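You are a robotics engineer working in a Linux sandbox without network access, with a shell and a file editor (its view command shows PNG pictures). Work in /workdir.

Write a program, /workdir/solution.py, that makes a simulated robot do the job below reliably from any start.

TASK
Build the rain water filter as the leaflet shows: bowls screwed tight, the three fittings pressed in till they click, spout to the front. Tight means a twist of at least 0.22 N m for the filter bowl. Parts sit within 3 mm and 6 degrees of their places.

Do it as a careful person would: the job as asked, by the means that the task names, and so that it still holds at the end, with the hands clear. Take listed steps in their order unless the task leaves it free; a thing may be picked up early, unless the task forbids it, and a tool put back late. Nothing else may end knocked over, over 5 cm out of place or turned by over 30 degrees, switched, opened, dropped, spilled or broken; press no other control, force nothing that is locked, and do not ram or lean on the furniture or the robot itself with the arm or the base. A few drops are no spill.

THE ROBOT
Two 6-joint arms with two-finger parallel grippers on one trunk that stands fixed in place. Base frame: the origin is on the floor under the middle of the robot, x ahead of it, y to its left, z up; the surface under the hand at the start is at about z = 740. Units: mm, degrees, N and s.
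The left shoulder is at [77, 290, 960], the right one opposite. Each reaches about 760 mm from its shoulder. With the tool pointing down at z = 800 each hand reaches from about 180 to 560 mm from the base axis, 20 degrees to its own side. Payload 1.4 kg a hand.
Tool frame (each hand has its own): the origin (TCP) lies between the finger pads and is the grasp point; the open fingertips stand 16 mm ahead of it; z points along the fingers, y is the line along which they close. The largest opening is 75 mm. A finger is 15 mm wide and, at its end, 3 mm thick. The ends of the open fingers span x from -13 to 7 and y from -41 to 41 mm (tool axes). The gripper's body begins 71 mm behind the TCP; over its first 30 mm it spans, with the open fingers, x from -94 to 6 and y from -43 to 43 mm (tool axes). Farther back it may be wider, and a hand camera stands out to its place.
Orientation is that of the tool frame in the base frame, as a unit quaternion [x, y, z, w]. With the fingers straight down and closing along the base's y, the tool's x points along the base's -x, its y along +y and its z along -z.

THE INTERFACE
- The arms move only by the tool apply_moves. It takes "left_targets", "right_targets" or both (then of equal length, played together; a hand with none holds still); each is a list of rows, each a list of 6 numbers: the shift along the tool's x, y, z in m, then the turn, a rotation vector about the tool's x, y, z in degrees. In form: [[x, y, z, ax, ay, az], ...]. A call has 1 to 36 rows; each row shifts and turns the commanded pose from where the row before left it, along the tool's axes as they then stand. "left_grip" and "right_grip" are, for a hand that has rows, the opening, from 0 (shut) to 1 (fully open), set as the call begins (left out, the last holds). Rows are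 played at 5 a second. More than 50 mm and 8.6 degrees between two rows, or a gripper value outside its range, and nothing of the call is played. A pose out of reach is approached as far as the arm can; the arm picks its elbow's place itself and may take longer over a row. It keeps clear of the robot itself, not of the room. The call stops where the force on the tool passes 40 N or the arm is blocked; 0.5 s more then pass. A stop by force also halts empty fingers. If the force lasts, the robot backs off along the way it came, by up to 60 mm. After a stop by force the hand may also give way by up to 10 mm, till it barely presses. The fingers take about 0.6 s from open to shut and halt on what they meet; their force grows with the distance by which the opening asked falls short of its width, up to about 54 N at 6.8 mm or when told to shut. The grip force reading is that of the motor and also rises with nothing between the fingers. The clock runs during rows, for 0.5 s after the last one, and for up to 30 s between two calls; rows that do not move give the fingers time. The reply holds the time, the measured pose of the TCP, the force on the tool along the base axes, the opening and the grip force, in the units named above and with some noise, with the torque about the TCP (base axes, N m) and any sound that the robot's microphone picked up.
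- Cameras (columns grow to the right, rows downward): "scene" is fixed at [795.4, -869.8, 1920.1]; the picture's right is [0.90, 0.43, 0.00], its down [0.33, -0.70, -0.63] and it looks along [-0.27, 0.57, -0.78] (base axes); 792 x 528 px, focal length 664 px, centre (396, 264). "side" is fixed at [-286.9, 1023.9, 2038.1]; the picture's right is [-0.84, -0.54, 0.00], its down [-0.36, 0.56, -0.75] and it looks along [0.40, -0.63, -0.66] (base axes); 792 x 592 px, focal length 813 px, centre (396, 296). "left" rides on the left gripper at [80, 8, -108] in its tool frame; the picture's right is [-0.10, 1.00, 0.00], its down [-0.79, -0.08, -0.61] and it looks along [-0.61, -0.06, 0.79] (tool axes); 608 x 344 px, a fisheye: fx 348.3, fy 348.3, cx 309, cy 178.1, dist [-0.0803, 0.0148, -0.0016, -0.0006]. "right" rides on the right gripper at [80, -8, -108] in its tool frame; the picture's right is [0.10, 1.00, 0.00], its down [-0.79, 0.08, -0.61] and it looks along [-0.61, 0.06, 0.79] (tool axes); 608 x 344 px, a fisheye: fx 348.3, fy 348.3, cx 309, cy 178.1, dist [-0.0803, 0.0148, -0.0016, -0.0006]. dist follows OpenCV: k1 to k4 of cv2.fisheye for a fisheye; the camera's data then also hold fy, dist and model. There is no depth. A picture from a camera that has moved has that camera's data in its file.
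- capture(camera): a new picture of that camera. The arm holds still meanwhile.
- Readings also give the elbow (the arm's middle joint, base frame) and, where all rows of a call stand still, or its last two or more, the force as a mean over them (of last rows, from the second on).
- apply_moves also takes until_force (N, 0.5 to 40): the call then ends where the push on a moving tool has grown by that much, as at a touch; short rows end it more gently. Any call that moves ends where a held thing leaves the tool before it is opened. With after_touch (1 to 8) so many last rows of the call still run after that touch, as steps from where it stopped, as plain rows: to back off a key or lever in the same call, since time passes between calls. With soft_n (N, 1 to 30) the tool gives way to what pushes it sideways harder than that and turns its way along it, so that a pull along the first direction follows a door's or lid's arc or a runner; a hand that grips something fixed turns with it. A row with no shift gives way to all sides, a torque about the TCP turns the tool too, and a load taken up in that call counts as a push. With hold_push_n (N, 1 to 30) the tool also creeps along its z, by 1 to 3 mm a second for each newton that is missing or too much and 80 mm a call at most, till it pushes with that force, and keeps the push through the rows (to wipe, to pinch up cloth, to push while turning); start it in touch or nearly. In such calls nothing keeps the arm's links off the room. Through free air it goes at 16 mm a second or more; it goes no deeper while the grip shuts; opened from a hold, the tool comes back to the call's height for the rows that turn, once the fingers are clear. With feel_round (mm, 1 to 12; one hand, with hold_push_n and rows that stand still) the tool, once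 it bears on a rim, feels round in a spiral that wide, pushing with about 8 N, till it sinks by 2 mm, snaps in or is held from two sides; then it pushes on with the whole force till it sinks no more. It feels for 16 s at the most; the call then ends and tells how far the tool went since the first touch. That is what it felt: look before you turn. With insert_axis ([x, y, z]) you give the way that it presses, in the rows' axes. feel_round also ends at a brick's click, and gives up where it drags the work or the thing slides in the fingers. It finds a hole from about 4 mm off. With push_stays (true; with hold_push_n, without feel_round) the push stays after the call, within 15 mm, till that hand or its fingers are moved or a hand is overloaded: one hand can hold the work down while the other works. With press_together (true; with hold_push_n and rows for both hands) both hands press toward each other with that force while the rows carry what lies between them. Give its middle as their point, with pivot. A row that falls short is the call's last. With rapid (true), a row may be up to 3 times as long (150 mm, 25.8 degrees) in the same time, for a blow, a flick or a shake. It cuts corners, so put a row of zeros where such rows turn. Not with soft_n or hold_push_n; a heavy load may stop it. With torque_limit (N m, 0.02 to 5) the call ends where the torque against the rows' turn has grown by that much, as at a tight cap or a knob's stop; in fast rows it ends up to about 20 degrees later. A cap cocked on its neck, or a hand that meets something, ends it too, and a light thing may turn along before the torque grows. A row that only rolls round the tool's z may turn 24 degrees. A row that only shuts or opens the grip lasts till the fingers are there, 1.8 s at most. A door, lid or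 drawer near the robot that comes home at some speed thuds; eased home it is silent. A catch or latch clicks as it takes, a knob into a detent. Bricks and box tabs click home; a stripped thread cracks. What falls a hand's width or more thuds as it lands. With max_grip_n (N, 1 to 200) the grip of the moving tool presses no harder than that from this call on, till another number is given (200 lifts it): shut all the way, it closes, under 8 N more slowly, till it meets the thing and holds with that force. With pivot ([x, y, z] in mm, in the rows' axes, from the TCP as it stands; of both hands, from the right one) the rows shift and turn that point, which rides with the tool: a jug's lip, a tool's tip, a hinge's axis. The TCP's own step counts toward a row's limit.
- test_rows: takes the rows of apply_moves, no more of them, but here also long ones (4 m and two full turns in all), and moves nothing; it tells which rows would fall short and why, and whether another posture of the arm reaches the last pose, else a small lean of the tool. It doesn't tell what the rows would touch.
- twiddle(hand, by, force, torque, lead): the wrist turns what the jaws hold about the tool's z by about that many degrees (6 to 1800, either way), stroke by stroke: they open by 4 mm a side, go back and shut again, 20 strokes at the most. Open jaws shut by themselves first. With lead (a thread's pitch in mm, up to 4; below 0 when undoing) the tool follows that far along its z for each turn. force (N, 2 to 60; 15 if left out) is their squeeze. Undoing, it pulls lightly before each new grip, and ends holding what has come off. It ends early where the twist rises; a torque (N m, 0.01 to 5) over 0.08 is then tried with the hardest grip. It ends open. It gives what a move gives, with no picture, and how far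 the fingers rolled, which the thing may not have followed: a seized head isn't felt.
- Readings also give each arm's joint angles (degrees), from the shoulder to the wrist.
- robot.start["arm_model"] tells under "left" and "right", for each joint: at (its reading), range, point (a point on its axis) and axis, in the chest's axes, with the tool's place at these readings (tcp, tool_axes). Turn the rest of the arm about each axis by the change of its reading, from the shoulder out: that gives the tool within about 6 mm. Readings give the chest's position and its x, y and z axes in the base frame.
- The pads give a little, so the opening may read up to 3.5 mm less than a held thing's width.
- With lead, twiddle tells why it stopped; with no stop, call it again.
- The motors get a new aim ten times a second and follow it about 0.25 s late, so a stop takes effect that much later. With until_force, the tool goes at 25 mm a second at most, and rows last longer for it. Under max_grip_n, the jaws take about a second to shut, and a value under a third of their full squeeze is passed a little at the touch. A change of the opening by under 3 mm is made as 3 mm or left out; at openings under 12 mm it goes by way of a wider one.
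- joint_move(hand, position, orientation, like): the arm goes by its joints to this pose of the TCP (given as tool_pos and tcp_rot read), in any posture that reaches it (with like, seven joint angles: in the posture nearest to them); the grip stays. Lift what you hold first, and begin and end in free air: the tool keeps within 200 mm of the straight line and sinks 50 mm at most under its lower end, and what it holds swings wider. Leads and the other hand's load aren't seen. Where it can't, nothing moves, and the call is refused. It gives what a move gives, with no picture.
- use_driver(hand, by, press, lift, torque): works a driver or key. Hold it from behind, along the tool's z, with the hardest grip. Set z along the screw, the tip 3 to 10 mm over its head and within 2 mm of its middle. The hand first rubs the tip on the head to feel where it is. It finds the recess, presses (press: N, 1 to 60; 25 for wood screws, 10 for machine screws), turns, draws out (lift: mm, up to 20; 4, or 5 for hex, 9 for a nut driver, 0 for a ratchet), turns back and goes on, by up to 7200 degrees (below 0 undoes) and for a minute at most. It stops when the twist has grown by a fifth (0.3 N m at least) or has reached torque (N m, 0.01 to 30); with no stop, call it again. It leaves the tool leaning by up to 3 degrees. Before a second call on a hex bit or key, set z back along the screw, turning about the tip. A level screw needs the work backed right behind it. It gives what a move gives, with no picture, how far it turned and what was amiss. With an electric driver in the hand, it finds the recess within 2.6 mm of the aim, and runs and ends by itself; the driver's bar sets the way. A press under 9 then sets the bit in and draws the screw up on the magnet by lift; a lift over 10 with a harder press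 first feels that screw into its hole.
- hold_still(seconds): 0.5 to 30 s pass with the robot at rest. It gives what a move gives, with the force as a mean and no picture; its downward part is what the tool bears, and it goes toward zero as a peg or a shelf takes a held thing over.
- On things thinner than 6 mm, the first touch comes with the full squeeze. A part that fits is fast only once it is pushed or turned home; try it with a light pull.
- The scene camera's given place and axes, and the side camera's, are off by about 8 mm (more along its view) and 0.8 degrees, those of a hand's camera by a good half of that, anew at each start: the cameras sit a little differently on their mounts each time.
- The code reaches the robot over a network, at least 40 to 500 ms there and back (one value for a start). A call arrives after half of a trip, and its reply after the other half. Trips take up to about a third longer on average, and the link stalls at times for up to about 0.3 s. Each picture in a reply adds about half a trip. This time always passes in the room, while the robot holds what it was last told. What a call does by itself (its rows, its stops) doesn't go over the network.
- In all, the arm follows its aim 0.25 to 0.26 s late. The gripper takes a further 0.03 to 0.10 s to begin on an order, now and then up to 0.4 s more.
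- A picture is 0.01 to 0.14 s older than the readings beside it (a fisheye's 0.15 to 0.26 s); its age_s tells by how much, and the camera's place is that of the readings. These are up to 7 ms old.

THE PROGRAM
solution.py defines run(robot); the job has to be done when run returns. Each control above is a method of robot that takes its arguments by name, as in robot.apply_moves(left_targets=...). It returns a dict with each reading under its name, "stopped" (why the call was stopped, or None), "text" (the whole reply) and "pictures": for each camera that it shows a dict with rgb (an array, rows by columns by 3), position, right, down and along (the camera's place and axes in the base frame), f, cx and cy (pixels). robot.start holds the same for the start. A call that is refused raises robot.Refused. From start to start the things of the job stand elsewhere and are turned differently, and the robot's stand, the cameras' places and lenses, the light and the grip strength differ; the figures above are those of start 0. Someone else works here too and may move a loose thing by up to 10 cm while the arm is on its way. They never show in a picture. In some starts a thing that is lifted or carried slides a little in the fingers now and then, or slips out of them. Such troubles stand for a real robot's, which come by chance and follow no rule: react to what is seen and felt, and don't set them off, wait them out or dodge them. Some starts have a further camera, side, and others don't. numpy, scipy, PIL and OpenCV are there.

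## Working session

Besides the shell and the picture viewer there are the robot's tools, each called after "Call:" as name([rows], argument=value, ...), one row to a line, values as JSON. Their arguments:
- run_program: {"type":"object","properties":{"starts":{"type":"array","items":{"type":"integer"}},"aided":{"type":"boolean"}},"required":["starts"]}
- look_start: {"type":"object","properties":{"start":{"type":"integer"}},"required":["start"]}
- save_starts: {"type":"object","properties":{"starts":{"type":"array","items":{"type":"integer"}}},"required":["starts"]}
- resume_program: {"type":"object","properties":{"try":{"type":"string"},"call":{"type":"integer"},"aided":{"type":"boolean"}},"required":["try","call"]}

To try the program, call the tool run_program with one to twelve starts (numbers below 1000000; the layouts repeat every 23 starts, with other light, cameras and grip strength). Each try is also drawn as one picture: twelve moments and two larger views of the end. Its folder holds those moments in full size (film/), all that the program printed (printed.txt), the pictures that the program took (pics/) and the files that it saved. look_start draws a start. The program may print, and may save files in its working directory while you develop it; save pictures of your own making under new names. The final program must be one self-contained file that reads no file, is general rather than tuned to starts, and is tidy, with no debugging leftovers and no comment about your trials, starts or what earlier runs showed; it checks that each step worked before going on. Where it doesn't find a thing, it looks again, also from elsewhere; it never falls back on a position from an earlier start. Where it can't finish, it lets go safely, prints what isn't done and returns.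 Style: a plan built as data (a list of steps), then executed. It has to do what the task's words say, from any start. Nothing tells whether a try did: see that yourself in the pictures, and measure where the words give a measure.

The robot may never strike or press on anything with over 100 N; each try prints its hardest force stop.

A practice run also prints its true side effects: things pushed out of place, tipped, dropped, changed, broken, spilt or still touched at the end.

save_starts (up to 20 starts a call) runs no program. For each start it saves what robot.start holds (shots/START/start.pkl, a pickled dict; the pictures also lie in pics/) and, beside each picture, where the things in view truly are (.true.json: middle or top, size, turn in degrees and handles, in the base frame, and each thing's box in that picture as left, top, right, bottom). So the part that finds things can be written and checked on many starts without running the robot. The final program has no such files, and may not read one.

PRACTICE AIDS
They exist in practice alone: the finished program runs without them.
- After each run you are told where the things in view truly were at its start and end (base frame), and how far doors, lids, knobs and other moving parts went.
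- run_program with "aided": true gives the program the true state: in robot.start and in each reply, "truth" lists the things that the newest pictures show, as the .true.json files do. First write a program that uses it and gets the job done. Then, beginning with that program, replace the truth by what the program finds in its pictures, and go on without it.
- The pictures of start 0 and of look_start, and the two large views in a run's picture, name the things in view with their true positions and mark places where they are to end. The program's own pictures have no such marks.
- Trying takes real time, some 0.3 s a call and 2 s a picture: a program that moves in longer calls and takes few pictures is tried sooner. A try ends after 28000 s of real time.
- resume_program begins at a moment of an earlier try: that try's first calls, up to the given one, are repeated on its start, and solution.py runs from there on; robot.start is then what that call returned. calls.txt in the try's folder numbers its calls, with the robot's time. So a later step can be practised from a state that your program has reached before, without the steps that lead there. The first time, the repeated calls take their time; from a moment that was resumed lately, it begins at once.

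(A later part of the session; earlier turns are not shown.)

```bash
cd /workdir; cat src/d_vision.py src/dz_search.py
```

```text
# ---------------------------------------------------------------- pictures

def lead(a, b):
    return (a - b) / (a + b + 0.03)


def hue(r, g, b):
    return (r - g) / np.maximum(r - b, 0.02)


def oddness(r, g, b):
    """How much a pixel differs from those around it, as on a mirror."""
    grey = np.log(r + g + b + 0.2)
    around = cv2.medianBlur(np.clip(grey * 60 + 100, 0, 255).astype(np.uint8), 51) / 60 - 100 / 60
    return np.maximum(np.abs(grey - around), 1.5 * cv2.morphologyEx(grey, cv2.MORPH_GRADIENT, np.ones((2, 2))))


# How much a pixel has a colour, from its red, green and blue as shares of the table's.
COLOURS = {
    'blue': lambda r, g, b: ramp(lead(b, r), 0.32, 0.5),
    'grey': lambda r, g, b: ramp(lead(b, r), 0.5, 0.32) * ramp(g, 0.26, 0.52),
    'hole': lambda r, g, b: ramp(g, 0.58, 0.35),
    'dark': lambda r, g, b: ramp(np.maximum(r, b), 0.75, 0.45),
    'black': lambda r, g, b: ramp(np.maximum(r, b), 0.6, 0.36),
    'white': lambda r, g, b: ramp(lead(b, r), 0.02, 0.07) * ramp(lead(b, r), 0.3, 0.2) * ramp(g, 0.45, 0.75),
    'glass': lambda r, g, b: ramp(lead(b, r), 0.02, 0.07) * ramp(lead(b, r), 0.45, 0.3) * ramp(g, 0.3, 0.5),
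    'red': lambda r, g, b: ramp(lead(r, g), 0.2, 0.33) * ramp(r, 0.2, 0.35),
    'orange': lambda r, g, b: ramp(lead(r, b), 0.2, 0.4) * ramp(hue(r, g, b), 0.6, 0.48) * ramp(r, 0.55, 0.9),
    'brass': lambda r, g, b: ramp(lead(r, b), 0.14, 0.3) * ramp(hue(r, g, b), 0.38, 0.28) * ramp(r, 0.2, 0.4),
    'wood': lambda r, g, b: ramp(lead(r, b), 0.04, 0.34) * ramp(r, 0.15, 0.3),
    'chrome': lambda r, g, b: ramp(cv2.GaussianBlur(oddness(r, g, b), (0, 0), 1), 0.1, 0.25),
}


class Shot:
    """A picture with the pose of its camera."""

    def __init__(self, picture, pose, tints):
        self.lens, self.pose = Lens(picture), pose
        rgb = picture['rgb'].astype(np.float32)
        some = rgb[::3, ::3].reshape(-1, 3) + 1
        top = some.max(1)
        some = some[(top - some.min(1) < 0.4 * top) & (some[:, 0] > some[:, 2]) & (top > 75)]
        if len(some) < 100:
            raise Trouble('the picture shows no table')
        tints.append(np.median(some / some[:, 1:2], 0))
        tint = np.median(tints, 0)
        apart = norm(some / some[:, 1:2] - tint)
        self.raw = rgb / (tint * np.median(some[apart <= max(0.06, np.percentile(apart, 10)), 1])).astype(np.float32)
        self.soft = cv2.GaussianBlur(self.raw, (0, 0), 0.7)
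        self.blind = np.zeros(rgb.shape[:2], np.uint8)
        self.maps, self.covers = {}, {}

    def map(self, colour):
        if colour not in self.maps:
            self.maps[colour] = COLOURS[colour](*np.moveaxis(self.soft, 2, 0))
        return self.maps[colour]

    def pixels(self, points):
        return self.lens.project(apply(inv(self.pose), points))

    def sees(self, points, border=4):
        pixels = self.pixels(points)
        return self.lens.inside(pixels, border) & (pick(self.blind, pixels) == 0)

    def end_on(self, pose):
        """Tells whether the camera looks along the axis of a thing at this pose."""
        return abs(unit(pose[:3, 3] - self.pose[:3, 3]) @ pose[:3, 2]) > 0.9

    def paint(self, canvas, piece, T, value, corner=(0, 0)):
        """Fills the piece's silhouette; T is its pose in the camera."""
        points = apply(T, piece.polygon(inv(T)[:3, 3]))
        if len(points) and points[:, 2].max() > 0:
            cv2.fillPoly(canvas, [np.round((self.lens.project(points) - corner) * 8).astype(np.int32)], value, shift=3)

    def hide(self, pieces, T):
        for piece in pieces:
            self.paint(self.blind, piece, T, 1)
        self.blind = cv2.dilate(self.blind, np.ones((5, 5), np.uint8))

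    def cover(self, scenery):
        """For each pixel, the height and the colour of the known thing that it shows."""
        step = 4
        pixels = np.dstack(np.meshgrid(*[np.arange(1.5, n, step) for n in self.lens.size]))
        rays = self.lens.rays(pixels.reshape(-1, 2))
        reach, colours = np.full(len(rays), 1e7), np.full(len(rays), 'table', 'U8')
        for pieces, T in scenery:
            key = (id(pieces), T.tobytes())
            if key not in self.covers:
                _, colour, distance = first_hit([(pieces, inv(self.pose) @ T)], rays)
                where = np.nonzero(distance < 1e7)[0]
                self.covers[key] = (where, colour[where], distance[where])
            where, colour, distance = self.covers[key]
            nearer = distance < reach[where]
            reach[where[nearer]], colours[where[nearer]] = distance[nearer], colour[nearer]
        heights = np.where(reach < 1e7, self.pose[2, 3] + reach * (rays @ self.pose[2, :3]), 0)
        return heights.reshape(pixels.shape[:2]), colours.reshape(pixels.shape[:2])

    def usable(self, colour, height, cover):
        """The pixels that tell whether something of this colour is at this height."""
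        heights, colours = cover
        free = (colours == 'table') | ((heights < height) & np.isin(colours, ('wood', 'blue')) & (colours != colour))
        free = cv2.resize(free.astype(np.uint8), None, fx=4, fy=4, interpolation=cv2.INTER_NEAREST)
        return (cv2.erode(free, np.ones((5, 5), np.uint8))[:len(self.blind), :self.blind.shape[1]] > self.blind).astype(np.float32)

    def step_along(self, colour, pixels, normals, radius, blind=True):
        """How far along each normal the colour ends, and whether such an end is there."""
        s = np.arange(-radius - 2.5, radius + 2.51, 0.5)
        line = pixels[:, None] + s[:, None] * normals[:, None]
        total = np.cumsum(sample(self.map(colour), line), 1)
        drop = (2 * total[:, 5:-5] - total[:, :-10] - total[:, 10:]) / 5
        if blind:
            hidden = np.cumsum(sample(self.blind, line), 1)
            drop[hidden[:, 10:] > hidden[:, :-10]] = 0
        s = s[5:-5] + 0.25
        best = np.argmax(drop * (1 - 0.4 * (s / (radius + 1)) ** 2), 1)
        offset, found = s[best], drop[np.arange(len(best)), best] > (0.2 if colour == 'wood' else 0.35)
        across = normals[:, None, ::-1] * (1, -1)
        for _ in range(2):
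            line = pixels[:, None] + (offset[:, None] + np.arange(-3, 3.01, 0.5))[..., None] * normals[:, None]
            profile = sum(sample(self.raw, line + a * across) for a in (-1, 0, 1))
            outer = profile[:, -2:].mean(1)
            contrast = profile[:, :2].mean(1) - outer
            share = np.einsum('nsk,nk->ns', profile - outer[:, None], contrast) / (norm(contrast) ** 2 + 1e-6)[:, None]
            offset = offset + np.clip(share[:, 2:-2].sum(1) * 0.5 - 2.25, -1.5, 1.5)
        return offset, found & (np.abs(offset) < radius + 1)

    def match(self, pieces, T, radius, others=(), wanted=None, blind=True, slack=0.001):
        """Pairs the borders of a thing at T (in the camera) with the picture's."""
        points, normals, inner, outer = self.lens.borders(pieces, T, others)
        pixels = self.lens.project(apply(T, points))
        flip = ~np.isin(inner, list(COLOURS)) & np.isin(outer, [p.colour for p in pieces])
        flip = (flip | (np.isin(inner, ('chrome', 'steel', 'white')) & (outer == 'blue'))) & (wanted is None)
        inner, normals = np.where(flip, outer, inner), np.where(flip[:, None], -normals, normals)
        use = np.isin(inner, list(COLOURS))
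        if blind:
            use &= pick(self.blind, pixels) == 0
        if wanted:
            use &= wanted(points, inner, outer)
        found = np.zeros(len(points), bool)
        for colour in set(inner[use]):
            k = use & (inner == colour)
            offset, found[k] = self.step_along(colour, pixels[k], normals[k], radius, blind)
            pixels[k] += offset[:, None] * normals[k]
        return Edges(self.lens, points[found], normals[found], pixels[found], int(use.sum()), slack)


@dataclass
class Edges:
    """Points of a thing, and where the picture has them across their borders; all may be off by slack pixels together."""
    lens: Lens
    points: np.ndarray
    normals: np.ndarray
    pixels: np.ndarray
    expected: int
    slack: float

    def errors(self, T):
        return np.sum((self.lens.project(apply(T, self.points)) - self.pixels) * self.normals, 1)

    def weighed(self, errors, scale):
        """The errors' weights, the covariance of the common offset, and what is left of the errors without it."""
        left = errors
        for widen in (3, 1.5, 1):
            weight = 0.25 / ((widen * scale) ** 2 + left ** 2)
            spread = np.linalg.inv(self.normals.T @ (self.normals * weight[:, None]) + np.eye(2) / self.slack ** 2)
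            left = errors - self.normals @ spread @ self.normals.T @ (weight * errors)
        return weight, spread, left

    def agreeing(self, T):
        return int(np.sum(np.abs(self.weighed(self.errors(T), 0.7)[2]) < 1.2))

    def equations(self, T, pivot, scale):
        """The normal equations for twisting the thing about the pivot; both poses are in the camera."""
        errors = self.errors(T)
        slope = np.transpose([(self.errors(shift(0.01 * axis) @ T) - errors) / 0.01 for axis in pivot[:3, :3].T])
        J = np.c_[slope, np.radians(np.cross(apply(inv(pivot) @ T, self.points), slope))]
        weight, spread, left = self.weighed(errors, scale)
        shared = J.T @ (self.normals * weight[:, None])
        return J.T @ (J * weight[:, None]) - shared @ spread @ shared.T, J.T @ (weight * left)


def align(views, pose, spread, radii, start=None, sense=1):
    """Moves a pose (whose errors have this covariance) till borders fit.

    Each view is a function of the pose, which gives the thing's and the pivot's poses in its camera, and a function
    that matches borders there; sense is -1 where the pose is the camera's. Returns the pose, the pictures' normal equations, the borders that agree and expected.
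    """
    stiffness, best = np.linalg.inv(spread), pose if start is None else start
    for radius in radii:
        matches = [match(place(best)[0], radius) for place, match in views]
        for scale in (radius / 2, radius / 3, radius / 4):
            parts = [m.equations(*place(best), max(scale, 0.5)) for m, (place, _) in zip(matches, views)]
            H, g = sum(p[0] for p in parts), sense * sum(p[1] for p in parts)
            step = -np.linalg.solve(H + stiffness, g + stiffness @ untwist(inv(pose) @ best))
            best, g = best @ twist(step), g + H @ step
    agreeing = sum(m.agreeing(place(best)[0]) for m, (place, _) in zip(matches, views))
    return best, H, g, agreeing, sum(m.expected for m in matches)


def spread_of(*sigmas):
    return np.diag(np.repeat(np.array(sigmas, float), 6 // len(sigmas)) ** 2)


def plan_view(shot, colour, height, xs, ys):
    """How much each point of a level plane shows this colour; nought where it is not in view."""
    points = np.stack(np.broadcast_arrays(xs[None], ys[:, None], height), -1)
    return sample(shot.map(colour), shot.pixels(points)) * shot.sees(points)


def find_manifold(shots):
    """The manifold's pose, roughly, from cameras that are only roughly known."""
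    cell = 5.0
    xs, ys = np.arange(100, 1000, cell), np.arange(-800, 800, cell)
    blue = sum(plan_view(s, 'blue', TABLE + 25, xs, ys) for s in shots)
    u, v = np.meshgrid(np.arange(-130, 131, cell), np.arange(-270, 271, cell))
    best = (0.0, None)
    for yaw in range(-20, 21, 4):
        x, y, _ = np.abs(np.moveaxis(apply(rz(-yaw), np.dstack([u, v, 0 * u])), -1, 0))
        shape = np.where((x < 45) & (y < 218), 1, np.where((x > 75) | (y > 235), -0.3, 0)).astype(np.float32)
        fit = cv2.matchTemplate(blue.astype(np.float32), shape, cv2.TM_CCORR) / np.sum(shape > 0) * (1 - abs(yaw) / 100)
        row, column = np.unravel_index(fit.argmax(), fit.shape)
        if fit.max() > max(best[0], 0.4):
            best = (fit.max(), shift(xs[column] + 130, ys[row] + 270, TABLE) @ rz(yaw))
    return best[1]


def aim_at_manifold(shot, body, pose):
    """The camera's pose, turned so that the manifold's body covers the picture's blue."""
    pad, size = 25, shot.lens.size // 4
    blue = cv2.resize((2 * shot.map('blue') - 1) * (shot.blind == 0), tuple(size), interpolation=cv2.INTER_AREA)
    rays = shot.lens.rays(np.dstack(np.meshgrid(*[np.arange(-pad, n + pad) * 4 + 1.5 for n in size])).reshape(-1, 2))
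    best = (-np.inf, None)
    for roll in (-6, -3, 0, 3, 6):
        T = inv(pose) @ shot.pose @ rz(roll)
        covered = np.isfinite(body.hit(T[:3, 3], rays @ T[:3, :3].T)).reshape(size[::-1] + 2 * pad)
        fit = cv2.matchTemplate(covered.astype(np.float32), blue.astype(np.float32), cv2.TM_CCORR)
        down, right = np.degrees((np.array(np.unravel_index(fit.argmax(), fit.shape)) - pad) * 4 / shot.lens.focal[0])
        if fit.max() > best[0]:
            best = (fit.max(), shot.pose @ rz(roll) @ ry(right) @ rx(-down))
    return best[1]


class Calibration:
    """Where an arm's tool and camera truly are, for given joint readings, learnt from pictures.

    The unknowns are a shift and lean of the arm's foot, the joints' offsets and the twist of the camera's mount.
    """
    PRIOR = np.array([25, 25, 15, 0.6, 1.5, 3, 1, 1, 3, 2, 3, 3, 3, 6, 0.4, 0.4, 0.4])
    PLAY = np.array([-0.19, -0.07, -0.03, -0.05, -0.08, -0.05])
    SCATTER = spread_of(0.6, 0.12)
    MIDDLE = shift(450, 0, 800)

    def __init__(self, hand):
        self.hand, self.values, self.spread = hand, np.zeros(17), np.diag(self.PRIOR ** 2)
        self.sightings, self.finger_sightings = [], []

    def foot(self, values):
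        return self.MIDDLE @ twist(np.r_[values[:5], 0]) @ inv(self.MIDDLE)

    def mount(self, values=None):
        return nominal_mount(self.hand) @ twist((self.values if values is None else values)[11:])

    def tool(self, q, values=None):
        values = self.values if values is None else values
        return self.foot(values) @ forward(self.hand, q + values[5:11])

    def joints(self, T):
        return inverse(self.hand, inv(self.foot(self.values)) @ T) - self.values[5:11]

    def handle(self, q, values=None):
        """A frame near the tool that is fixed to the camera."""
        return self.tool(q, values) @ self.mount(values) @ inv(nominal_mount(self.hand))

    def slopes(self, q, poses):
        """How far the handles lie from the poses, and how that changes with the unknowns."""
        def apart(values):
            T = inv(poses) @ self.handle(q, values)
            return np.c_[T[:, :3, 3], Rotation.from_matrix(T[:, :3, :3]).as_rotvec(degrees=True)]
        now = apart(self.values)
        return now, np.stack([(apart(self.values + d) - now) / 0.01 for d in 0.01 * np.eye(17)], -1)

    @staticmethod
    def loosened(H, g, scatter):
        keep = np.linalg.inv(np.eye(6) + H @ scatter)
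        return keep @ H, keep @ g

    def solve(self):
        for _ in range(2):
            H, g = np.diag(self.PRIOR ** -2.0), self.values / self.PRIOR ** 2
            for mount, Hk, gk in self.finger_sightings:
                H[11:, 11:] += Hk
                g[11:] += gk + Hk @ untwist(inv(mount) @ self.mount())
            if self.sightings:
                q, poses, Hs, gs = (np.array(a) for a in zip(*self.sightings))
                apart, J = self.slopes(q, poses)
                pull = gs + np.einsum('nij,nj->ni', Hs, apart)
                misfit = np.einsum('ni,nij,nj->n', pull, np.linalg.inv(Hs + 1e-3 * np.eye(6)), pull)
                trust = 1 / (1 + misfit / max(15, 3 * np.median(misfit)))
                H += np.einsum('n,nia,nij,njb->ab', trust, J, Hs, J, optimize=True)
                g += np.einsum('n,nia,ni->a', trust, J, pull)
            self.spread = np.linalg.inv(H)
            self.values = self.values - self.spread @ g

    def learn_mount(self, shot, opening):
        """Fits the camera's mount to the fingers in its picture."""
        fingers = gripper_pieces(opening)
        view = (lambda mount: (inv(mount), np.eye(4)),
                lambda T, radius: shot.match(fingers, T, radius, wanted=lambda p, *_: p[:, 2] > -54, blind=False))
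        mount, H, g, agreeing, expected = align([view], nominal_mount(self.hand), spread_of(*self.PRIOR[11:]),
                                                (25, 16, 10, 6, 3, 2), self.mount(), -1)
        if agreeing > 0.5 * expected:
            self.finger_sightings.append((mount, *self.loosened(H, g, spread_of(0.3, 0.1))))
            self.solve()

    def camera(self, q, sighting=None):
        """The camera's pose, with what its own picture says about it."""
        handle = self.handle(q)
        if sighting:
            _, pose, H, g = sighting
            handle = handle @ twist(-self.SCATTER @ (g + H @ untwist(inv(pose) @ handle)))
        return handle @ nominal_mount(self.hand)

    def learn(self, shot, q, manifold, others=()):
        """Fits the camera's pose to the manifold in its picture; returns the sighting, if there is one."""
        def wanted(points, inner, outer):
            return np.where(inner == 'blue', (points[:, 2] > 5) & (points[:, 2] < DECK + 0.1) & (outer == 'table'),
                            (inner == 'hole') | (outer == 'blue'))

        def match(T, radius):
            camera = manifold.pose @ inv(T)
            return shot.match(manifold.pieces, T, radius, [(p, inv(camera) @ at) for p, at in others], wanted)

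        mount, handle = nominal_mount(self.hand), self.handle(q)
        J = self.slopes(q[None], handle[None])[1][0]
        spread = J @ self.spread @ J.T + self.SCATTER
        doubt = math.sqrt(np.trace(spread[:3, :3])) + 4 * math.sqrt(np.trace(spread[3:, 3:]))
        start = aim_at_manifold(shot, manifold.pieces[0], manifold.pose) @ inv(mount) if doubt > 12 else handle
        view = (lambda P: (inv(P @ mount) @ manifold.pose, inv(mount)), match)
        radii = (20, 14, 9, 6, 3, 2) if doubt > 12 else (10, 6, 3, 2) if doubt > 4 else (6, 3, 2)
        handle, H, g, agreeing, expected = align([view], handle, 4 * spread, radii, start, -1)
        if agreeing < max(30, 0.55 * expected):
            return None
        self.sightings.append((q, handle, *self.loosened(H, g, self.SCATTER)))
        self.solve()
        return self.sightings[-1]


# ---------------------------------------------------------------- finding things

CELL = 3.0


class Search:
    """Looks for things in a rectangle of the table, in level slices through what the pictures show."""

    def __init__(self, shots, low, high):
        self.shots = shots
        self.xs, self.ys = (np.arange(a, b, CELL) for a, b in zip(low, high))
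        self.projections = {}

    def projection(self, height):
        if height not in self.projections:
            points = np.stack(np.broadcast_arrays(self.xs[None], self.ys[:, None], height), -1).astype(np.float32)
            self.projections = {height: []}
            for shot in self.shots:
                coarse = apply(inv(shot.pose), cv2.resize(points, None, fx=0.25, fy=0.25, interpolation=cv2.INTER_AREA))
                weight = np.clip(300 / norm(coarse), 0, 1.5) ** 2 * (norm(coarse) < 750)
                fine = cv2.resize(np.dstack([shot.lens.project(coarse), weight]).astype(np.float32), points.shape[1::-1])
                self.projections[height].append((fine[..., :2].copy(), fine[..., 2]))
        return self.projections[height]

    def slice(self, colour, height, covers):
        """How well the pictures agree that each place at this height has the colour."""
        total, weights = 0.0, 0.12
        for shot, cover, (pixels, weight) in zip(self.shots, covers, self.projection(height)):
            usable = shot.usable(colour, height, cover)
            total = total + weight * cv2.remap(shot.map(colour) * usable, pixels, None, cv2.INTER_LINEAR)
            weights = weights + weight * cv2.remap(usable, pixels, None, cv2.INTER_LINEAR)
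        return (total / weights) ** 2

    def peaks(self, kind, pose, heights, slices):
        """The places, with how well they fit, where the slices look like the sections of a thing turned like this."""
        half = int(kind.radius / CELL) + 4
        offsets = np.dstack(np.meshgrid(*2 * [np.arange(-half, half + 1) * CELL]))
        fit, shares = 0, 0
        for height in heights:
            points = apply(inv(pose), np.dstack([offsets, np.full(offsets.shape[:2], height)]))
            for colour, section in sections(kind, points).items():
                around = cv2.dilate(section, np.ones((5, 5))) - section
                shape = section / section.sum() - around / around.sum()
                share = 0.5 if colour == 'chrome' else 1
                fit = fit + share * cv2.filter2D(slices(colour, height), -1, shape, borderType=cv2.BORDER_CONSTANT)
                shares += share
        fit = fit / shares
        rows, columns = np.nonzero((fit == cv2.dilate(fit, np.ones((9, 9)))) & (fit > max(0.08, fit.max() / 3)))
        return [(fit[r, c], shift(self.xs[c], self.ys[r], 0) @ pose) for r, c in zip(rows, columns)]

    def guesses(self, kind, rests, scenery, count):
        """For each rest, the poses that fit the slices best."""
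        covers = [shot.cover(scenery) for shot in self.shots]
        slices = functools.cache(lambda colour, height: self.slice(colour, height, covers))
        chosen = []
        for turned, on, heights in rests:
            symmetric = kind.round and abs(turned[2, 2]) > 0.999
            yaws = [0.0] if symmetric else np.arange(-45, 46, 3.0) if kind.radius > 90 else np.arange(0, 360, 10.0)
            peaks = [peak for yaw in yaws
                     for peak in self.peaks(kind, rz(yaw) @ kind.resting(turned, on), np.add(heights, TABLE + on), slices)]
            enough = len(chosen) + count
            for fit, pose in sorted(peaks, key=lambda peak: -peak[0])[:200]:
                if len(chosen) < enough and not any(alike(kind, pose, other, 12, 22) for _, other in chosen):
                    chosen.append((fit, pose))
        best = max([fit for fit, _ in chosen], default=0)
        return [(fit, pose) for fit, pose in chosen if fit > 0.45 * best]

    def find(self, kind, scenery, count=1, rests=None, lean=3.0, hints=()):
        """The best fits for so many things of a kind; fewer where the pictures show no more."""
        fits = []
        for fit, pose in self.guesses(kind, rests or kind.rests, scenery, 16 if kind is GAUGE else 2 * count + 2) + [(0.2, hint) for hint in hints]:
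            views = best_views(kind, pose, self.shots)
            radii, tilt, slides = ((7, 4, 2.5, 2.5), lean, [0]) if kind.radius < 70 else ((10, 7, 4, 2.5, 2.5), 1.5, range(-44, 45, 22))
            for start in pose @ shift(0, slides, 0) if views else ():
                fits.append((fit, fit_thing(kind, start, level_spread(kind, start, 5, 2, tilt, 10), views, scenery, radii)))
        found = []
        for _, fit in sorted(fits, key=lambda pair: -pair[0] - 1.5 * pair[1].agreeing / (pair[1].expected + 40)):
            if fit.share > 0.33 and len(found) < count and not any(alike(kind, fit.pose, f.pose, 40, 360) for f in found):
                found.append(fit)
        return found


def sections(kind, points):
    """For each colour that can be told, which of the points lie in a piece of it."""
    out = {}
    for piece in [*kind.pieces, *kind.blur]:
        low, high = piece.points.min(0) - 0.5, piece.points.max(0) + 0.5
        inside = ((points > low) & (points < high)).all(-1)
        inside[inside] = (points[inside] @ piece.normals.T + piece.offsets).max(-1, initial=-1) < 0.5
        if piece.colour in COLOURS and inside.any():
            out[piece.colour] = np.maximum(out.get(piece.colour, 0), inside.astype(np.float32))
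    return out


def apart(kind, a, b):
    """The distance and the angle between two poses of a thing."""
    angle = angle_between(a[..., :3, 2], b[..., :3, 2])
    if not kind.round:
        angle = np.maximum(angle, angle_between(a[..., :3, 0], b[..., :3, 0]))
    return norm(apply(a, kind.middle) - apply(b, kind.middle)), angle


def alike(kind, a, b, distance, angle):
    far, turned = apart(kind, a, b)
    return far < distance and turned < angle


def spread_about(pose, pivot, *sigmas):
    """The covariance, in a thing's own axes, of errors along and about the axes of another frame."""
    T = inv(pose) @ pivot
    A = np.kron(np.eye(2), T[:3, :3])
    A[:3, 3:] = np.radians(np.cross(T[:3, 3], T[:3, :3].T).T)
    return A @ spread_of(*sigmas) @ A.T


def level_spread(kind, pose, sideways, upward, lean, turn):
    return spread_about(pose, shift(apply(pose, kind.middle)), sideways, sideways, upward, lean, lean, turn)


@dataclass
class Fit:
    pose: np.ndarray
    spread: np.ndarray
    agreeing: int
    expected: int

    @property
    def share(self):
        return self.agreeing / (self.expected + 8)

    def unless(self, other, factor):
        """This fit, or the other where that is so many times better."""
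        return other if other.agreeing > factor * self.agreeing + 5 and other.share > self.share else self


def fit_thing(kind, pose, spread, shots, scenery, radii=(7, 4, 2.5, 2.5), slack=0.9):
    """Fits a thing's borders to those in the pictures, from a pose whose errors have this covariance."""
    def view(shot):
        camera = inv(shot.pose)
        others = [(pieces, camera @ T) for pieces, T in scenery]
        scale = shot.lens.focal[0] / norm(apply(camera @ pose, kind.middle))
        return (lambda P: (camera @ P, camera @ P),
                lambda T, radius: shot.match(kind.pieces, T, max(2.5, radius * min(scale, 2.5)), others, slack=slack * scale))
    spread = spread + spread_of(0, 0, 0, 0, 0, 5 * (kind is SPOUT))
    best, H, _, agreeing, expected = align([view(shot) for shot in shots], pose, spread, radii)
    return Fit(best, np.linalg.inv(H + np.linalg.inv(spread)), agreeing, expected)


def best_views(kind, pose, shots, count=4):
    """The pictures that show a thing largest, from different sides."""
    points, middle = apply(pose, kind.skin[::4]), apply(pose, kind.middle)
    eyes = np.array([shot.pose[:3, 3] for shot in shots]) - middle
    worth = np.array([shot.sees(points).mean() for shot in shots]) ** 2 / norm(eyes)
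    chosen = []
    while len(chosen) < count and worth.max() > 1e-4:
        chosen.append(shots[worth.argmax()])
        worth = worth * np.clip(angle_between(eyes, eyes[worth.argmax()]) / 30, 0.3, 1) * (worth < worth.max())
    return chosen
```

```bash
cd /workdir; cat src/e_arm.py src/f_cell.py
```

```text
# ---------------------------------------------------------------- an arm

class Arm:
    """One arm, steered by its joints; they are soft and lag behind their aim by their friction."""
    STIFFNESS = np.array([80.0, 80, 80, 10, 10, 10])
    LAG = {1: np.array([0.45, 1.1, 0.65, 0.85, 0.6, 0.6]), -1: np.array([-0.45, -1.45, -1.05, -0.85, -0.6, -0.6])}
    RUN_UP = np.array([0.5, 0.8, 0.8, 1.2, 1.2, 1.2])

    def __init__(self, robot, hand):
        self.robot, self.hand, self.calibration = robot, hand, Calibration(hand)
        self.lag = {sign: lag.copy() for sign, lag in self.LAG.items()}
        self.way, self.trim = np.ones(6), np.zeros(6)
        self.tints, self.sounds, self.snags, self.synced = [], '', [], True
        self.held, self.grasp, self.width, self.sure = None, None, 0.0, True
        self.read(robot.start)
        self.expect(self.reading)

    def read(self, reply):
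        q = np.delete(reply[self.hand + '_joint angles'], 2)
        J = np.radians(jacobian(self.hand, q)[:3])
        short = reply[self.hand + '_tool_pos'] - forward(self.hand, q)[:3, 3]
        self.reading = q + J.T @ np.linalg.solve(J @ J.T + np.eye(3), short)
        self.opening = float(reply[self.hand + '_opening'])
        self.force = np.array(reply.get(self.hand + '_mean force', reply[self.hand + '_contact_force']), float)
        self.torque = np.array(reply[self.hand + '_torque'], float)
        self.sounds += ' '.join(line for line in reply.get('text', '').lower().splitlines() if line.startswith('heard'))

    @property
    def q(self):
        return self.reading + Calibration.PLAY * np.clip((self.aim - self.reading) / 0.3, -1, 1)

    @property
    def tool(self):
        return self.calibration.tool(self.q)

    @property
    def empty(self):
        return self.opening < 1.5

    def joints(self, T):
        return self.calibration.joints(T)

    def load(self):
        return [(self.held.pieces, self.tool @ self.grasp)] if self.held else []

    def lead(self):
        return np.where(self.way > 0, self.lag[1], self.lag[-1]) + self.trim

    def expect(self, aim):
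        """Takes the robot to be aiming exactly at this posture."""
        self.aim, self.command = aim.copy(), forward(self.hand, aim)

    def rows(self, aims):
        """The rows for some aims, and the pose they command in the end; each makes up for the rounding of the last."""
        rows, command, fine = [], self.command, np.array([10, 10, 10, 100, 100, 100])
        for pose in forward(self.hand, aims):
            row = np.round(untwist(inv(command) @ pose) * fine) / fine
            rows.append((row / (1000, 1000, 1000, 1, 1, 1)).tolist())
            command = command @ twist(row)
        return rows, command

    def play(self, aims, opening=None, **options):
        """Sends the joints through these aims, one a row."""
        if not self.synced:
            self.resync()
        steps, first, last = [], self.aim, self.aim
        for aim in np.clip(aims, Q_LOW + 0.3, Q_HIGH - 0.3):
            aim[2] = max(aim[2], 17.0)
            span = untwist(inv(forward(self.hand, last)) @ forward(self.hand, aim))
            count = int(max(norm(span[:3]) / 42, norm(span[3:]) / 7.5)) + 1
            steps += [last + (aim - last) * (k + 1) / count for k in range(count)]
            last = aim
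        if opening is not None:
            options[self.hand + '_grip'] = float(np.clip(opening / 75, 0, 1))
        for k in range(0, len(steps), 36):
            rows, command = self.rows(steps[k:k + 36])
            try:
                reply = self.robot.apply_moves(**{self.hand + '_targets': rows}, **options)
            except self.robot.Refused as refusal:
                raise Trouble(f'a move was refused: {refusal}') from refusal
            self.read(reply)
            self.aim, self.command = steps[k:k + 36][-1], command
            if reply['stopped'] or 'out of reach' in reply['text']:
                self.expect(self.reading)
                self.synced = False
                if reply['stopped'] or np.abs(steps - first).max() > 0.5:
                    raise Trouble(f"the {self.hand} arm was stopped: {reply['stopped'] or 'it fell short'}")

    def resync(self):
        """Makes the aim known again after a stop."""
        aim = np.clip(self.reading, Q_LOW + 2, Q_HIGH - 2)
        T = forward(self.hand, aim)
        try:
            self.read(self.robot.joint_move(hand=self.hand, position=T[:3, 3].tolist(), like=np.insert(aim, 2, 0).tolist(),
                                            orientation=Rotation.from_matrix(T[:3, :3]).as_quat().tolist()))
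            self.expect(aim)
        except self.robot.Refused:
            pass
        self.synced = True

    def wait(self, rows=2, opening=None, **options):
        self.play([self.aim] * rows, opening, **options)

    def aims_for(self, postures, extra=0.0):
        """Aims that lead the postures by the friction of the joints as they move."""
        aims, last = [], self.q
        for q in postures:
            moved = np.abs(q - last) > 0.12
            way = np.where(moved, np.sign(q - last), self.way)
            self.trim[way != self.way] = 0
            self.way, last = way, np.where(moved, q, last)
            aims.append(q + self.lead() + extra)
        return aims

    def follow(self, postures, opening=None, rest=2, **options):
        aims = self.aims_for(postures)
        self.play(aims + aims[-1:] * rest, opening, **options)

    def line(self, goal, step=8.0):
        """Postures along the straight line from where the tool is, slowing down at the end."""
        span = untwist(inv(self.tool) @ goal)
        count = int(max(norm(span[:3]), 4 * norm(span[3:])) / step) + 1
        shares = np.r_[np.arange(1, count), count - 0.55, count - 0.2, count] / count
        postures = self.joints(np.array([blend(self.tool, goal, s) for s in shares]))
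        if leeway(postures).min() < 0:
            raise Trouble(f'a pose is out of reach of the {self.hand} arm')
        return postures

    def glide(self, goal, step=8.0, opening=None):
        self.follow(self.line(goal, step), opening)

    def withdraw(self, way, step=6.0, **options):
        """Shifts the tool, as far as the arm reaches."""
        postures = self.joints(shift(np.linspace(0, way, int(norm(way) / step) + 2)[1:]) @ self.tool)
        within = np.minimum.accumulate(leeway(postures)) > min(-2, leeway(self.q) - 1)
        if within.any():
            self.follow(postures[within], **options)

    def miss(self, goal, point=(0, 0, 0)):
        """How far a point of the tool lies from where it would be at the goal."""
        return apply(self.tool, point) - apply(goal, point)

    def settle(self, goal, back, point=(0, 0, 0), tolerance=1.0, along=3.0, tries=6):
        """Runs up to the goal from back (a shift), again and again till the point is close across that way."""
        q, start = self.joints(goal), self.joints(shift(back) @ goal)
        if min(leeway(q), leeway(start)) < 0:
            raise Trouble(f'a pose is out of reach of the {self.hand} arm')
        way = np.where(q >= start, 1, -1)
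        start = q - way * np.maximum(np.abs(q - start), self.RUN_UP)
        trim = np.zeros(6)
        for attempt in range(tries):
            self.follow([start], rest=1)
            for _ in range(2):
                stuck = (q - self.q) * way < 0.4 * self.RUN_UP
                if stuck.any():
                    self.play([self.aim + (start - self.q) * stuck] * 2)
            self.way, self.trim = way, trim
            self.play([start + (q - start) * s + self.lead() for s in (0.3, 0.55, 0.75, 0.9, 1, 1, 1)])
            error = np.clip(q - self.q, -1, 1)
            for sign, lag in self.lag.items():
                lag[:] = np.clip(lag + 0.15 * (error + trim) * (way == sign), self.LAG[sign] - 0.6, self.LAG[sign] + 0.6)
            trim = 0.85 * trim + (0.65 if attempt == 0 else 0.4) * error
            self.trim = self.aim - q - np.where(way > 0, self.lag[1], self.lag[-1])
            miss = self.miss(goal, point)
            if attempt and norm(miss) > 10:
                raise Trouble(f'something is in the way of the {self.hand} arm')
            if max(norm(np.cross(miss, unit(back))) / tolerance, abs(miss @ unit(back)) / along) < 1 + 0.3 * attempt:
                break

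    def bend_for(self, force, point, torque=(0, 0, 0)):
        """How much farther the joints have to aim for the tool to exert this force at a place, and this torque."""
        J = jacobian(self.hand, self.reading)
        moment = np.cross(point - self.tool[:3, 3], force) / 1000 + torque
        return np.degrees((J[:3].T @ force / 1000 + J[3:].T @ moment) / self.STIFFNESS)

    def push(self, forces, point, q):
        """Pushes straight down with one force after the other at a point of the tool, which is held up near the posture q."""
        bend = self.bend_for(-UP, apply(self.tool, point))
        way = np.where(np.abs(bend) * max(forces) > 0.4, np.sign(bend), self.way)
        self.trim[way != self.way], self.way = 0, way
        self.play([q + self.lead() + force * bend for force in forces])

    def relax(self):
        self.trim = np.zeros(6)
        self.play([self.q + 0.5 * self.lead()] * 2)


# ---------------------------------------------------------------- the work place

@functools.cache
def gripper_balls(opening):
    """Balls that fill the gripper, its wrist and its camera: x, y, z and radius in the tool frame."""
    balls = []
    for z in (14.5, 10, 4, -3, -11, -20, -30, -41, -52):
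        near, far, inner, outer = (np.interp(-z, -FINGER[:, 0], FINGER[:, k]) for k in (1, 2, 3, 5))
        r = (outer - inner) / 2
        balls += [(x, side * (opening / 2 + inner + r), z, r) for side in (1, -1)
                  for x in np.linspace(near - r, far + r, int((near - far) / max(5, 1.6 * r)) + 1)]
    wide = max(opening / 2 + 15, 43)
    balls += [(x, y, -70, 13) for x in (-80, -61, -42, -22, -3) for y in np.linspace(-wide, wide, 6)]
    balls += [(x, y, -90, 20) for x in (-73, -42, -10) for y in (-22, 22)]
    balls += [(-44, 0, z, r) for z, r in ((-118, 32), (-145, 34), (-175, 42))]
    return np.array(balls + [(x, 0, -126, 9) for x in (0, 17, 34, 51)] + [(83, y, -121, 22) for y in (-8, 8)])


def allowance(balls):
    """How much closer than usual each ball may come down to what stands firm: the fingertips may almost touch it."""
    return 5 * ramp(balls[:, 2], -12, 4) * (balls[:, 3] > 0)


def gaps(points, radii, obstacles, far):
    """The least gap, up to far, between each set of balls and the obstacles, given as (pieces, pose)."""
    count = points.shape[1]
    least, points = np.full(len(points), float(far)), points.reshape(-1, 3)
    reach = np.tile(radii, len(least)) + far
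    low, high = points.T - reach, points.T + reach
    for pieces, T in obstacles:
        corners = apply(T, np.vstack([piece.points for piece in pieces]))
        near = np.nonzero(low[2] < corners[:, 2].max())[0]
        for axis in (1, 0):
            near = near[(low[axis, near] < corners[:, axis].max()) & (high[axis, near] > corners[:, axis].min())]
        local, rows, radius = apply(inv(T), points[near]), near // count, radii[near % count]
        for piece in pieces if len(near) else ():
            rough = norm(np.maximum(np.maximum(piece.points.min(0) - local, local - piece.points.max(0)), 0))
            k = np.nonzero((rough - radius < least[rows]) | (rough == 0))[0]
            exact = (local[k] @ piece.normals.T + piece.offsets).max(1, initial=-np.inf)
            np.minimum.at(least, rows[k], np.where(exact > 0, np.maximum(exact, rough[k]), exact) - radius[k])
    return least


def limb_gaps(points, radii, a, b):
    """The least distance between each set of balls and the stretch from its a to its b."""
    offsets, span = points - a[:, None], (b - a)[:, None]
    share = np.clip(np.sum(offsets * span, -1) / np.sum(span ** 2, -1), 0, 1)
    return (norm(offsets - share[..., None] * span) - radii).min(1)


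@dataclass(eq=False)
class Thing:
    """A thing on the table.

    Seat is its place along the manifold once it is there. It is lost while it has to be looked for, faint if it
    shows badly in pictures, threaded once it is being screwed on, and fast once it is tight or has clicked.
    """
    kind: Kind
    pose: np.ndarray
    seat: float = None
    lost: bool = False
    missed: int = 0
    faint: bool = False
    threaded: bool = False
    fast: bool = False

    def shows_in(self, fit):
        return fit.share > (0.2 if self.kind is BOWL else 0.3) * (0.6 if self.faint else 1)

    @property
    def pieces(self):
        return self.kind.pieces

    @property
    def middle(self):
        return apply(self.pose, self.kind.middle)


class Cell:
    """The robot and what it knows of the things before it."""
    PLATFORM = [block('dark', (-70, 168), (-436, 436), (795, 856))]
    HAUNT = [prism('dark', 140, 0, 95, sides=12)]

    def __init__(self, robot):
        self.robot = robot
        self.arms = {hand: Arm(robot, hand) for hand in SIDE}
        self.manifold, self.things, self.unknown = None, [], []
        self.random = np.random.default_rng(0)

    def other(self, arm):
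        return next(a for a in self.arms.values() if a is not arm)

    def standing(self, *but):
        held = [arm.held for arm in self.arms.values()]
        return [t for t in [self.manifold, *self.things] if t and not t.lost and t not in but and t not in held]

    def scenery(self, *but):
        return [(t.pieces, t.pose) for t in self.standing(*but)]

    # -- moving

    def clearance(self, *arguments, **options):
        return self.clearances(*arguments, **options).min(0)

    def clearances(self, arm, q, opening=None, but=(), extra=(), load=True, far=50):
        """The least gaps, for each posture, between the arm with its load and what is known, and where things may be."""
        balls = gripper_balls(round(arm.opening if opening is None else opening))
        if load and arm.held:
            skin = apply(arm.grasp, arm.held.kind.skin)
            balls = np.vstack([balls, np.c_[skin, np.full(len(skin), 0 if arm.sure else 20)]])
        values = arm.calibration.values
        frames = [arm.calibration.foot(values) @ T for T in links(arm.hand, np.atleast_2d(q) + values[5:11])]
        base, shoulder, elbow, wrist = (T[:, :3, 3] for T in frames[:4])
        hand = apply(frames[6], balls[:, :3])
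        own = [limb_gaps(hand, balls[:, 3] + 55, shoulder, elbow), limb_gaps(hand, balls[:, 3] + 68, base, base - 100 * UP)]
        fore = np.stack([wrist + (elbow - wrist) * s for s in (0, 0.25, 0.5)], 1)
        motor = apply(frames[3], [(48, 0, -74), (74, 0, -74)])
        points = np.concatenate([hand, fore, motor], 1)
        radii, raised = np.r_[balls[:, 3], 45, 45, 40, 40, 40], points + np.outer(np.pad(allowance(balls), (0, 5)), UP)
        firm, loose = ([(t.pieces, t.pose) for t in self.standing(*but) if (t.kind in FIRM) == wanted] for wanted in (True, False))
        loose += [*self.unknown, *extra, (self.PLATFORM, arm.calibration.foot(values))]
        haunts = [(self.HAUNT, shift(*t.middle[:2], TABLE)) for t in self.things if t.lost]
        table = (raised[..., 2] - radii).min(1) - TABLE
        known = np.min([*own, table, gaps(raised, radii, firm, far), gaps(points, radii, loose, far)], 0)
        return np.array([known, gaps(points, radii, haunts, far)])

    def path(self, arm, corners, step):
        postures = []
        for a, b in zip(corners, corners[1:]):
            count = int(np.abs((b - a) * (9, 10, 7, 5, 4, 4)).max() / step) + 1
            postures += [a + (b - a) * (k + 1) / count for k in range(count)]
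        return np.array(postures)

    def route(self, arm, goal, opening):
        """Corners of a way through free air to a posture."""
        start = arm.q
        ends = self.clearances(arm, [start, goal], opening)
        lifts = [np.array([0, -a, -b, 0, 0, 0]) for a, b in ((0, 0), (7, 0), (14, 0), (24, -4), (36, -10), (12, 14))]
        ways = sorted(((a, b) for a in lifts for b in lifts), key=lambda pair: np.abs(pair).sum())
        ways = [[start + a, goal + b] for a, b in ways]
        ways += [[start + a, (start + goal) / 2 + lifts[3] + self.random.normal(0, 15, 6), goal + b]
                 for a in lifts[1:] for b in lifts[1:]]
        best = (-np.inf, None)
        for middle in ways:
            corners = [start, *middle, goal]
            postures = self.path(arm, corners, 16)
            if leeway(postures).min() < min(1, leeway(start), leeway(goal)) - 0.01:
                continue
            tips = forward(arm.hand, np.vstack([start, postures, goal]))[:, :3, 3]
            need = np.minimum(25, np.minimum(ends[:, :1] - 2 + 0.2 * norm(tips[1:-1] - tips[0]),
                                             ends[:, 1:] - 2 + 0.2 * norm(tips[1:-1] - tips[-1])))
            spare = ((self.clearances(arm, postures, opening) - need) * [[1], [0.2]]).min()
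            if spare > best[0]:
                best = (spare, corners)
            if spare >= 0:
                break
        if best[0] < -12:
            raise Trouble(f'no free way for the {arm.hand} arm')
        return best[1]

    def travel(self, arm, goal, opening=None):
        """Takes the arm to a posture, after moving the other one out of the way."""
        if not np.allclose(goal, self.rest_posture(arm)):
            self.park(self.other(arm))
        if opening is not None and opening < arm.opening:
            arm.wait(1, opening)
        corners = self.route(arm, goal, opening)
        postures = self.path(arm, corners, 7.5)
        pace = np.where(self.clearance(arm, postures) > 45, 4, 2)
        chosen, k = [], 0
        while k < len(postures) - 1:
            chosen.append(postures[k])
            k += pace[k:k + 6].min()
        arm.follow(chosen + [goal], opening)

    @staticmethod
    def rest_posture(arm):
        return np.array([-38.0, 0, 95, 75, 90, 0])

    def park(self, arm):
        if np.abs(arm.q - self.rest_posture(arm)).max() > 6:
            self.travel(arm, self.rest_posture(arm))

    # -- looking

    def look(self, arm):
        """Takes a picture with the hand's camera, and learns from the manifold in it."""
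        picture = self.robot.capture(camera=arm.hand)['pictures'][arm.hand]
        calibration, q = arm.calibration, arm.q
        shot = Shot(picture, calibration.camera(q), arm.tints)
        if len(calibration.finger_sightings) < 3 and not arm.held:
            calibration.learn_mount(shot, arm.opening)
        shot.pose = calibration.camera(q)
        shot.hide(gripper_pieces(arm.opening), inv(calibration.mount()))
        others = self.scenery(self.manifold) + arm.load()
        deck = apply(self.manifold.pose, np.transpose(grid([-40, 40], np.linspace(-210, 210, 8), [DECK])))
        sighting = calibration.learn(shot, q, self.manifold, others) if shot.sees(deck).sum() >= 4 else None
        shot.arm, shot.q, shot.sighting = arm, q, sighting
        shot.pose = calibration.camera(q, sighting)
        shot.bias = calibration.camera(q) @ inv(shot.pose)
        return shot

    def viewpoint(self, arm, target, azimuth, depression, distance, roll=0.0):
        """A free posture from which the camera sees the target past the fingers, as nearly as can be from there."""
        a, d, r = grid(np.arange(-60, 61, 15), np.arange(-30, 31, 10), np.array([1, 1.15, 1.3, 1.55, 1.9]))
        cost = np.abs(a) / 30 + np.abs(d) / 15 + (r - 1) * 5
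        sight = shift(target) @ rz(azimuth + a) @ ry(np.clip(depression + d, 12, 88) + 90) @ rz(90.0 + roll)
        cameras = sight @ shift(0, 0, -distance * r) @ rx(-13.0)
        postures = arm.joints(cameras @ inv(arm.calibration.mount()))
        order = [k for k in np.argsort(cost) if leeway(postures[k]) > 4]
        for k in order[:120]:
            if self.in_sight(cameras[k], target) and self.clearance(arm, postures[k])[0] > 22:
                return postures[k]
        return None

    def in_sight(self, camera, target):
        eye = camera[:3, 3]
        reach = norm(target - eye) - 45
        for pieces, T in self.scenery():
            local, ray = apply(inv(T), eye), unit(target - eye) @ T[:3, :3]
            if any(piece.hit(local, ray[None])[0] < reach for piece in pieces):
                return False
        return True

    def bearing(self, arm, point):
        return heading(point - (60, 300 * SIDE[arm.hand], 0))

    def calibrate(self, arm):
        """Looks at the manifold from several sides; returns the pictures."""
        s, shots = SIDE[arm.hand], []
        for y, azimuth, depression, distance, roll in ((30, -10, 50, 400, 0), (130, -35, 55, 300, 10), (150, 15, 35, 300, -12),
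                                                       (-20, -50, 28, 300, -8), (0, 5, 42, 260, 14), (-110, -30, 35, 330, 0)):
            target = apply(self.manifold.pose, (0, y * s, DECK))
            posture = self.viewpoint(arm, target, azimuth * s, depression, distance, roll)
            if posture is not None:
                self.travel(arm, posture)
                shots.append(self.look(arm))
        if len(arm.calibration.sightings) < 3:
            raise Trouble(f'the {arm.hand} camera does not make out the manifold')
        return shots

    def table_points(self):
        x, y, _ = self.manifold.pose[:3, 3]
        points = np.transpose(grid(np.arange(x - 260, x + 240, 30), np.arange(y - 570, y + 600, 30), [TABLE + 15]))
        behind = (points[:, 0] > x + 130) & (np.abs(points[:, 1] - y + 55) < 190)
        return points[~behind & (norm(np.abs(points[:, :2]) - (60, 300)) < 690)]

    def sweep(self, arm, points, wanted, model):
        """Yields pictures till each point on the arm's side has been seen as often as wanted says."""
        s = SIDE[arm.hand]
        radius, swing, height, tilt, roll = grid([200, 280, 360, 440], np.arange(-60, 61, 12), [930, 1010], [0, 18, 36], [-35, 0, 35])
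        spots = np.c_[60 + radius * np.cos(np.radians(swing)), 300 * s + radius * np.sin(np.radians(swing)), height]
        postures = arm.joints(tool_pose(spots, swing + roll, tilt))
        postures = postures[leeway(postures) > 5]
        postures = postures[self.clearance(arm, postures) > 25]
        seen = apply(inv(arm.calibration.tool(postures) @ arm.calibration.mount()), points)
        pixels = model.lens.project(seen)
        blind = cv2.dilate(model.blind, np.ones((25, 25), np.uint8))
        covers = model.lens.inside(pixels, 22) & (pick(blind, pixels) == 0) & (norm(seen) < 520)
        for _ in range(7):
            gain = covers @ (np.maximum(wanted, 0) ** 2 * (points[:, 1] * s > -60))
            best = np.argmax(gain / (1 + np.abs(postures - arm.q).max(1) / 300))
            if gain[best] < 12:
                return
            self.travel(arm, postures[best])
            wanted -= covers[best]
            covers[np.abs(postures - postures[best]).max(1) < 20] = False
            yield self.look(arm)
```

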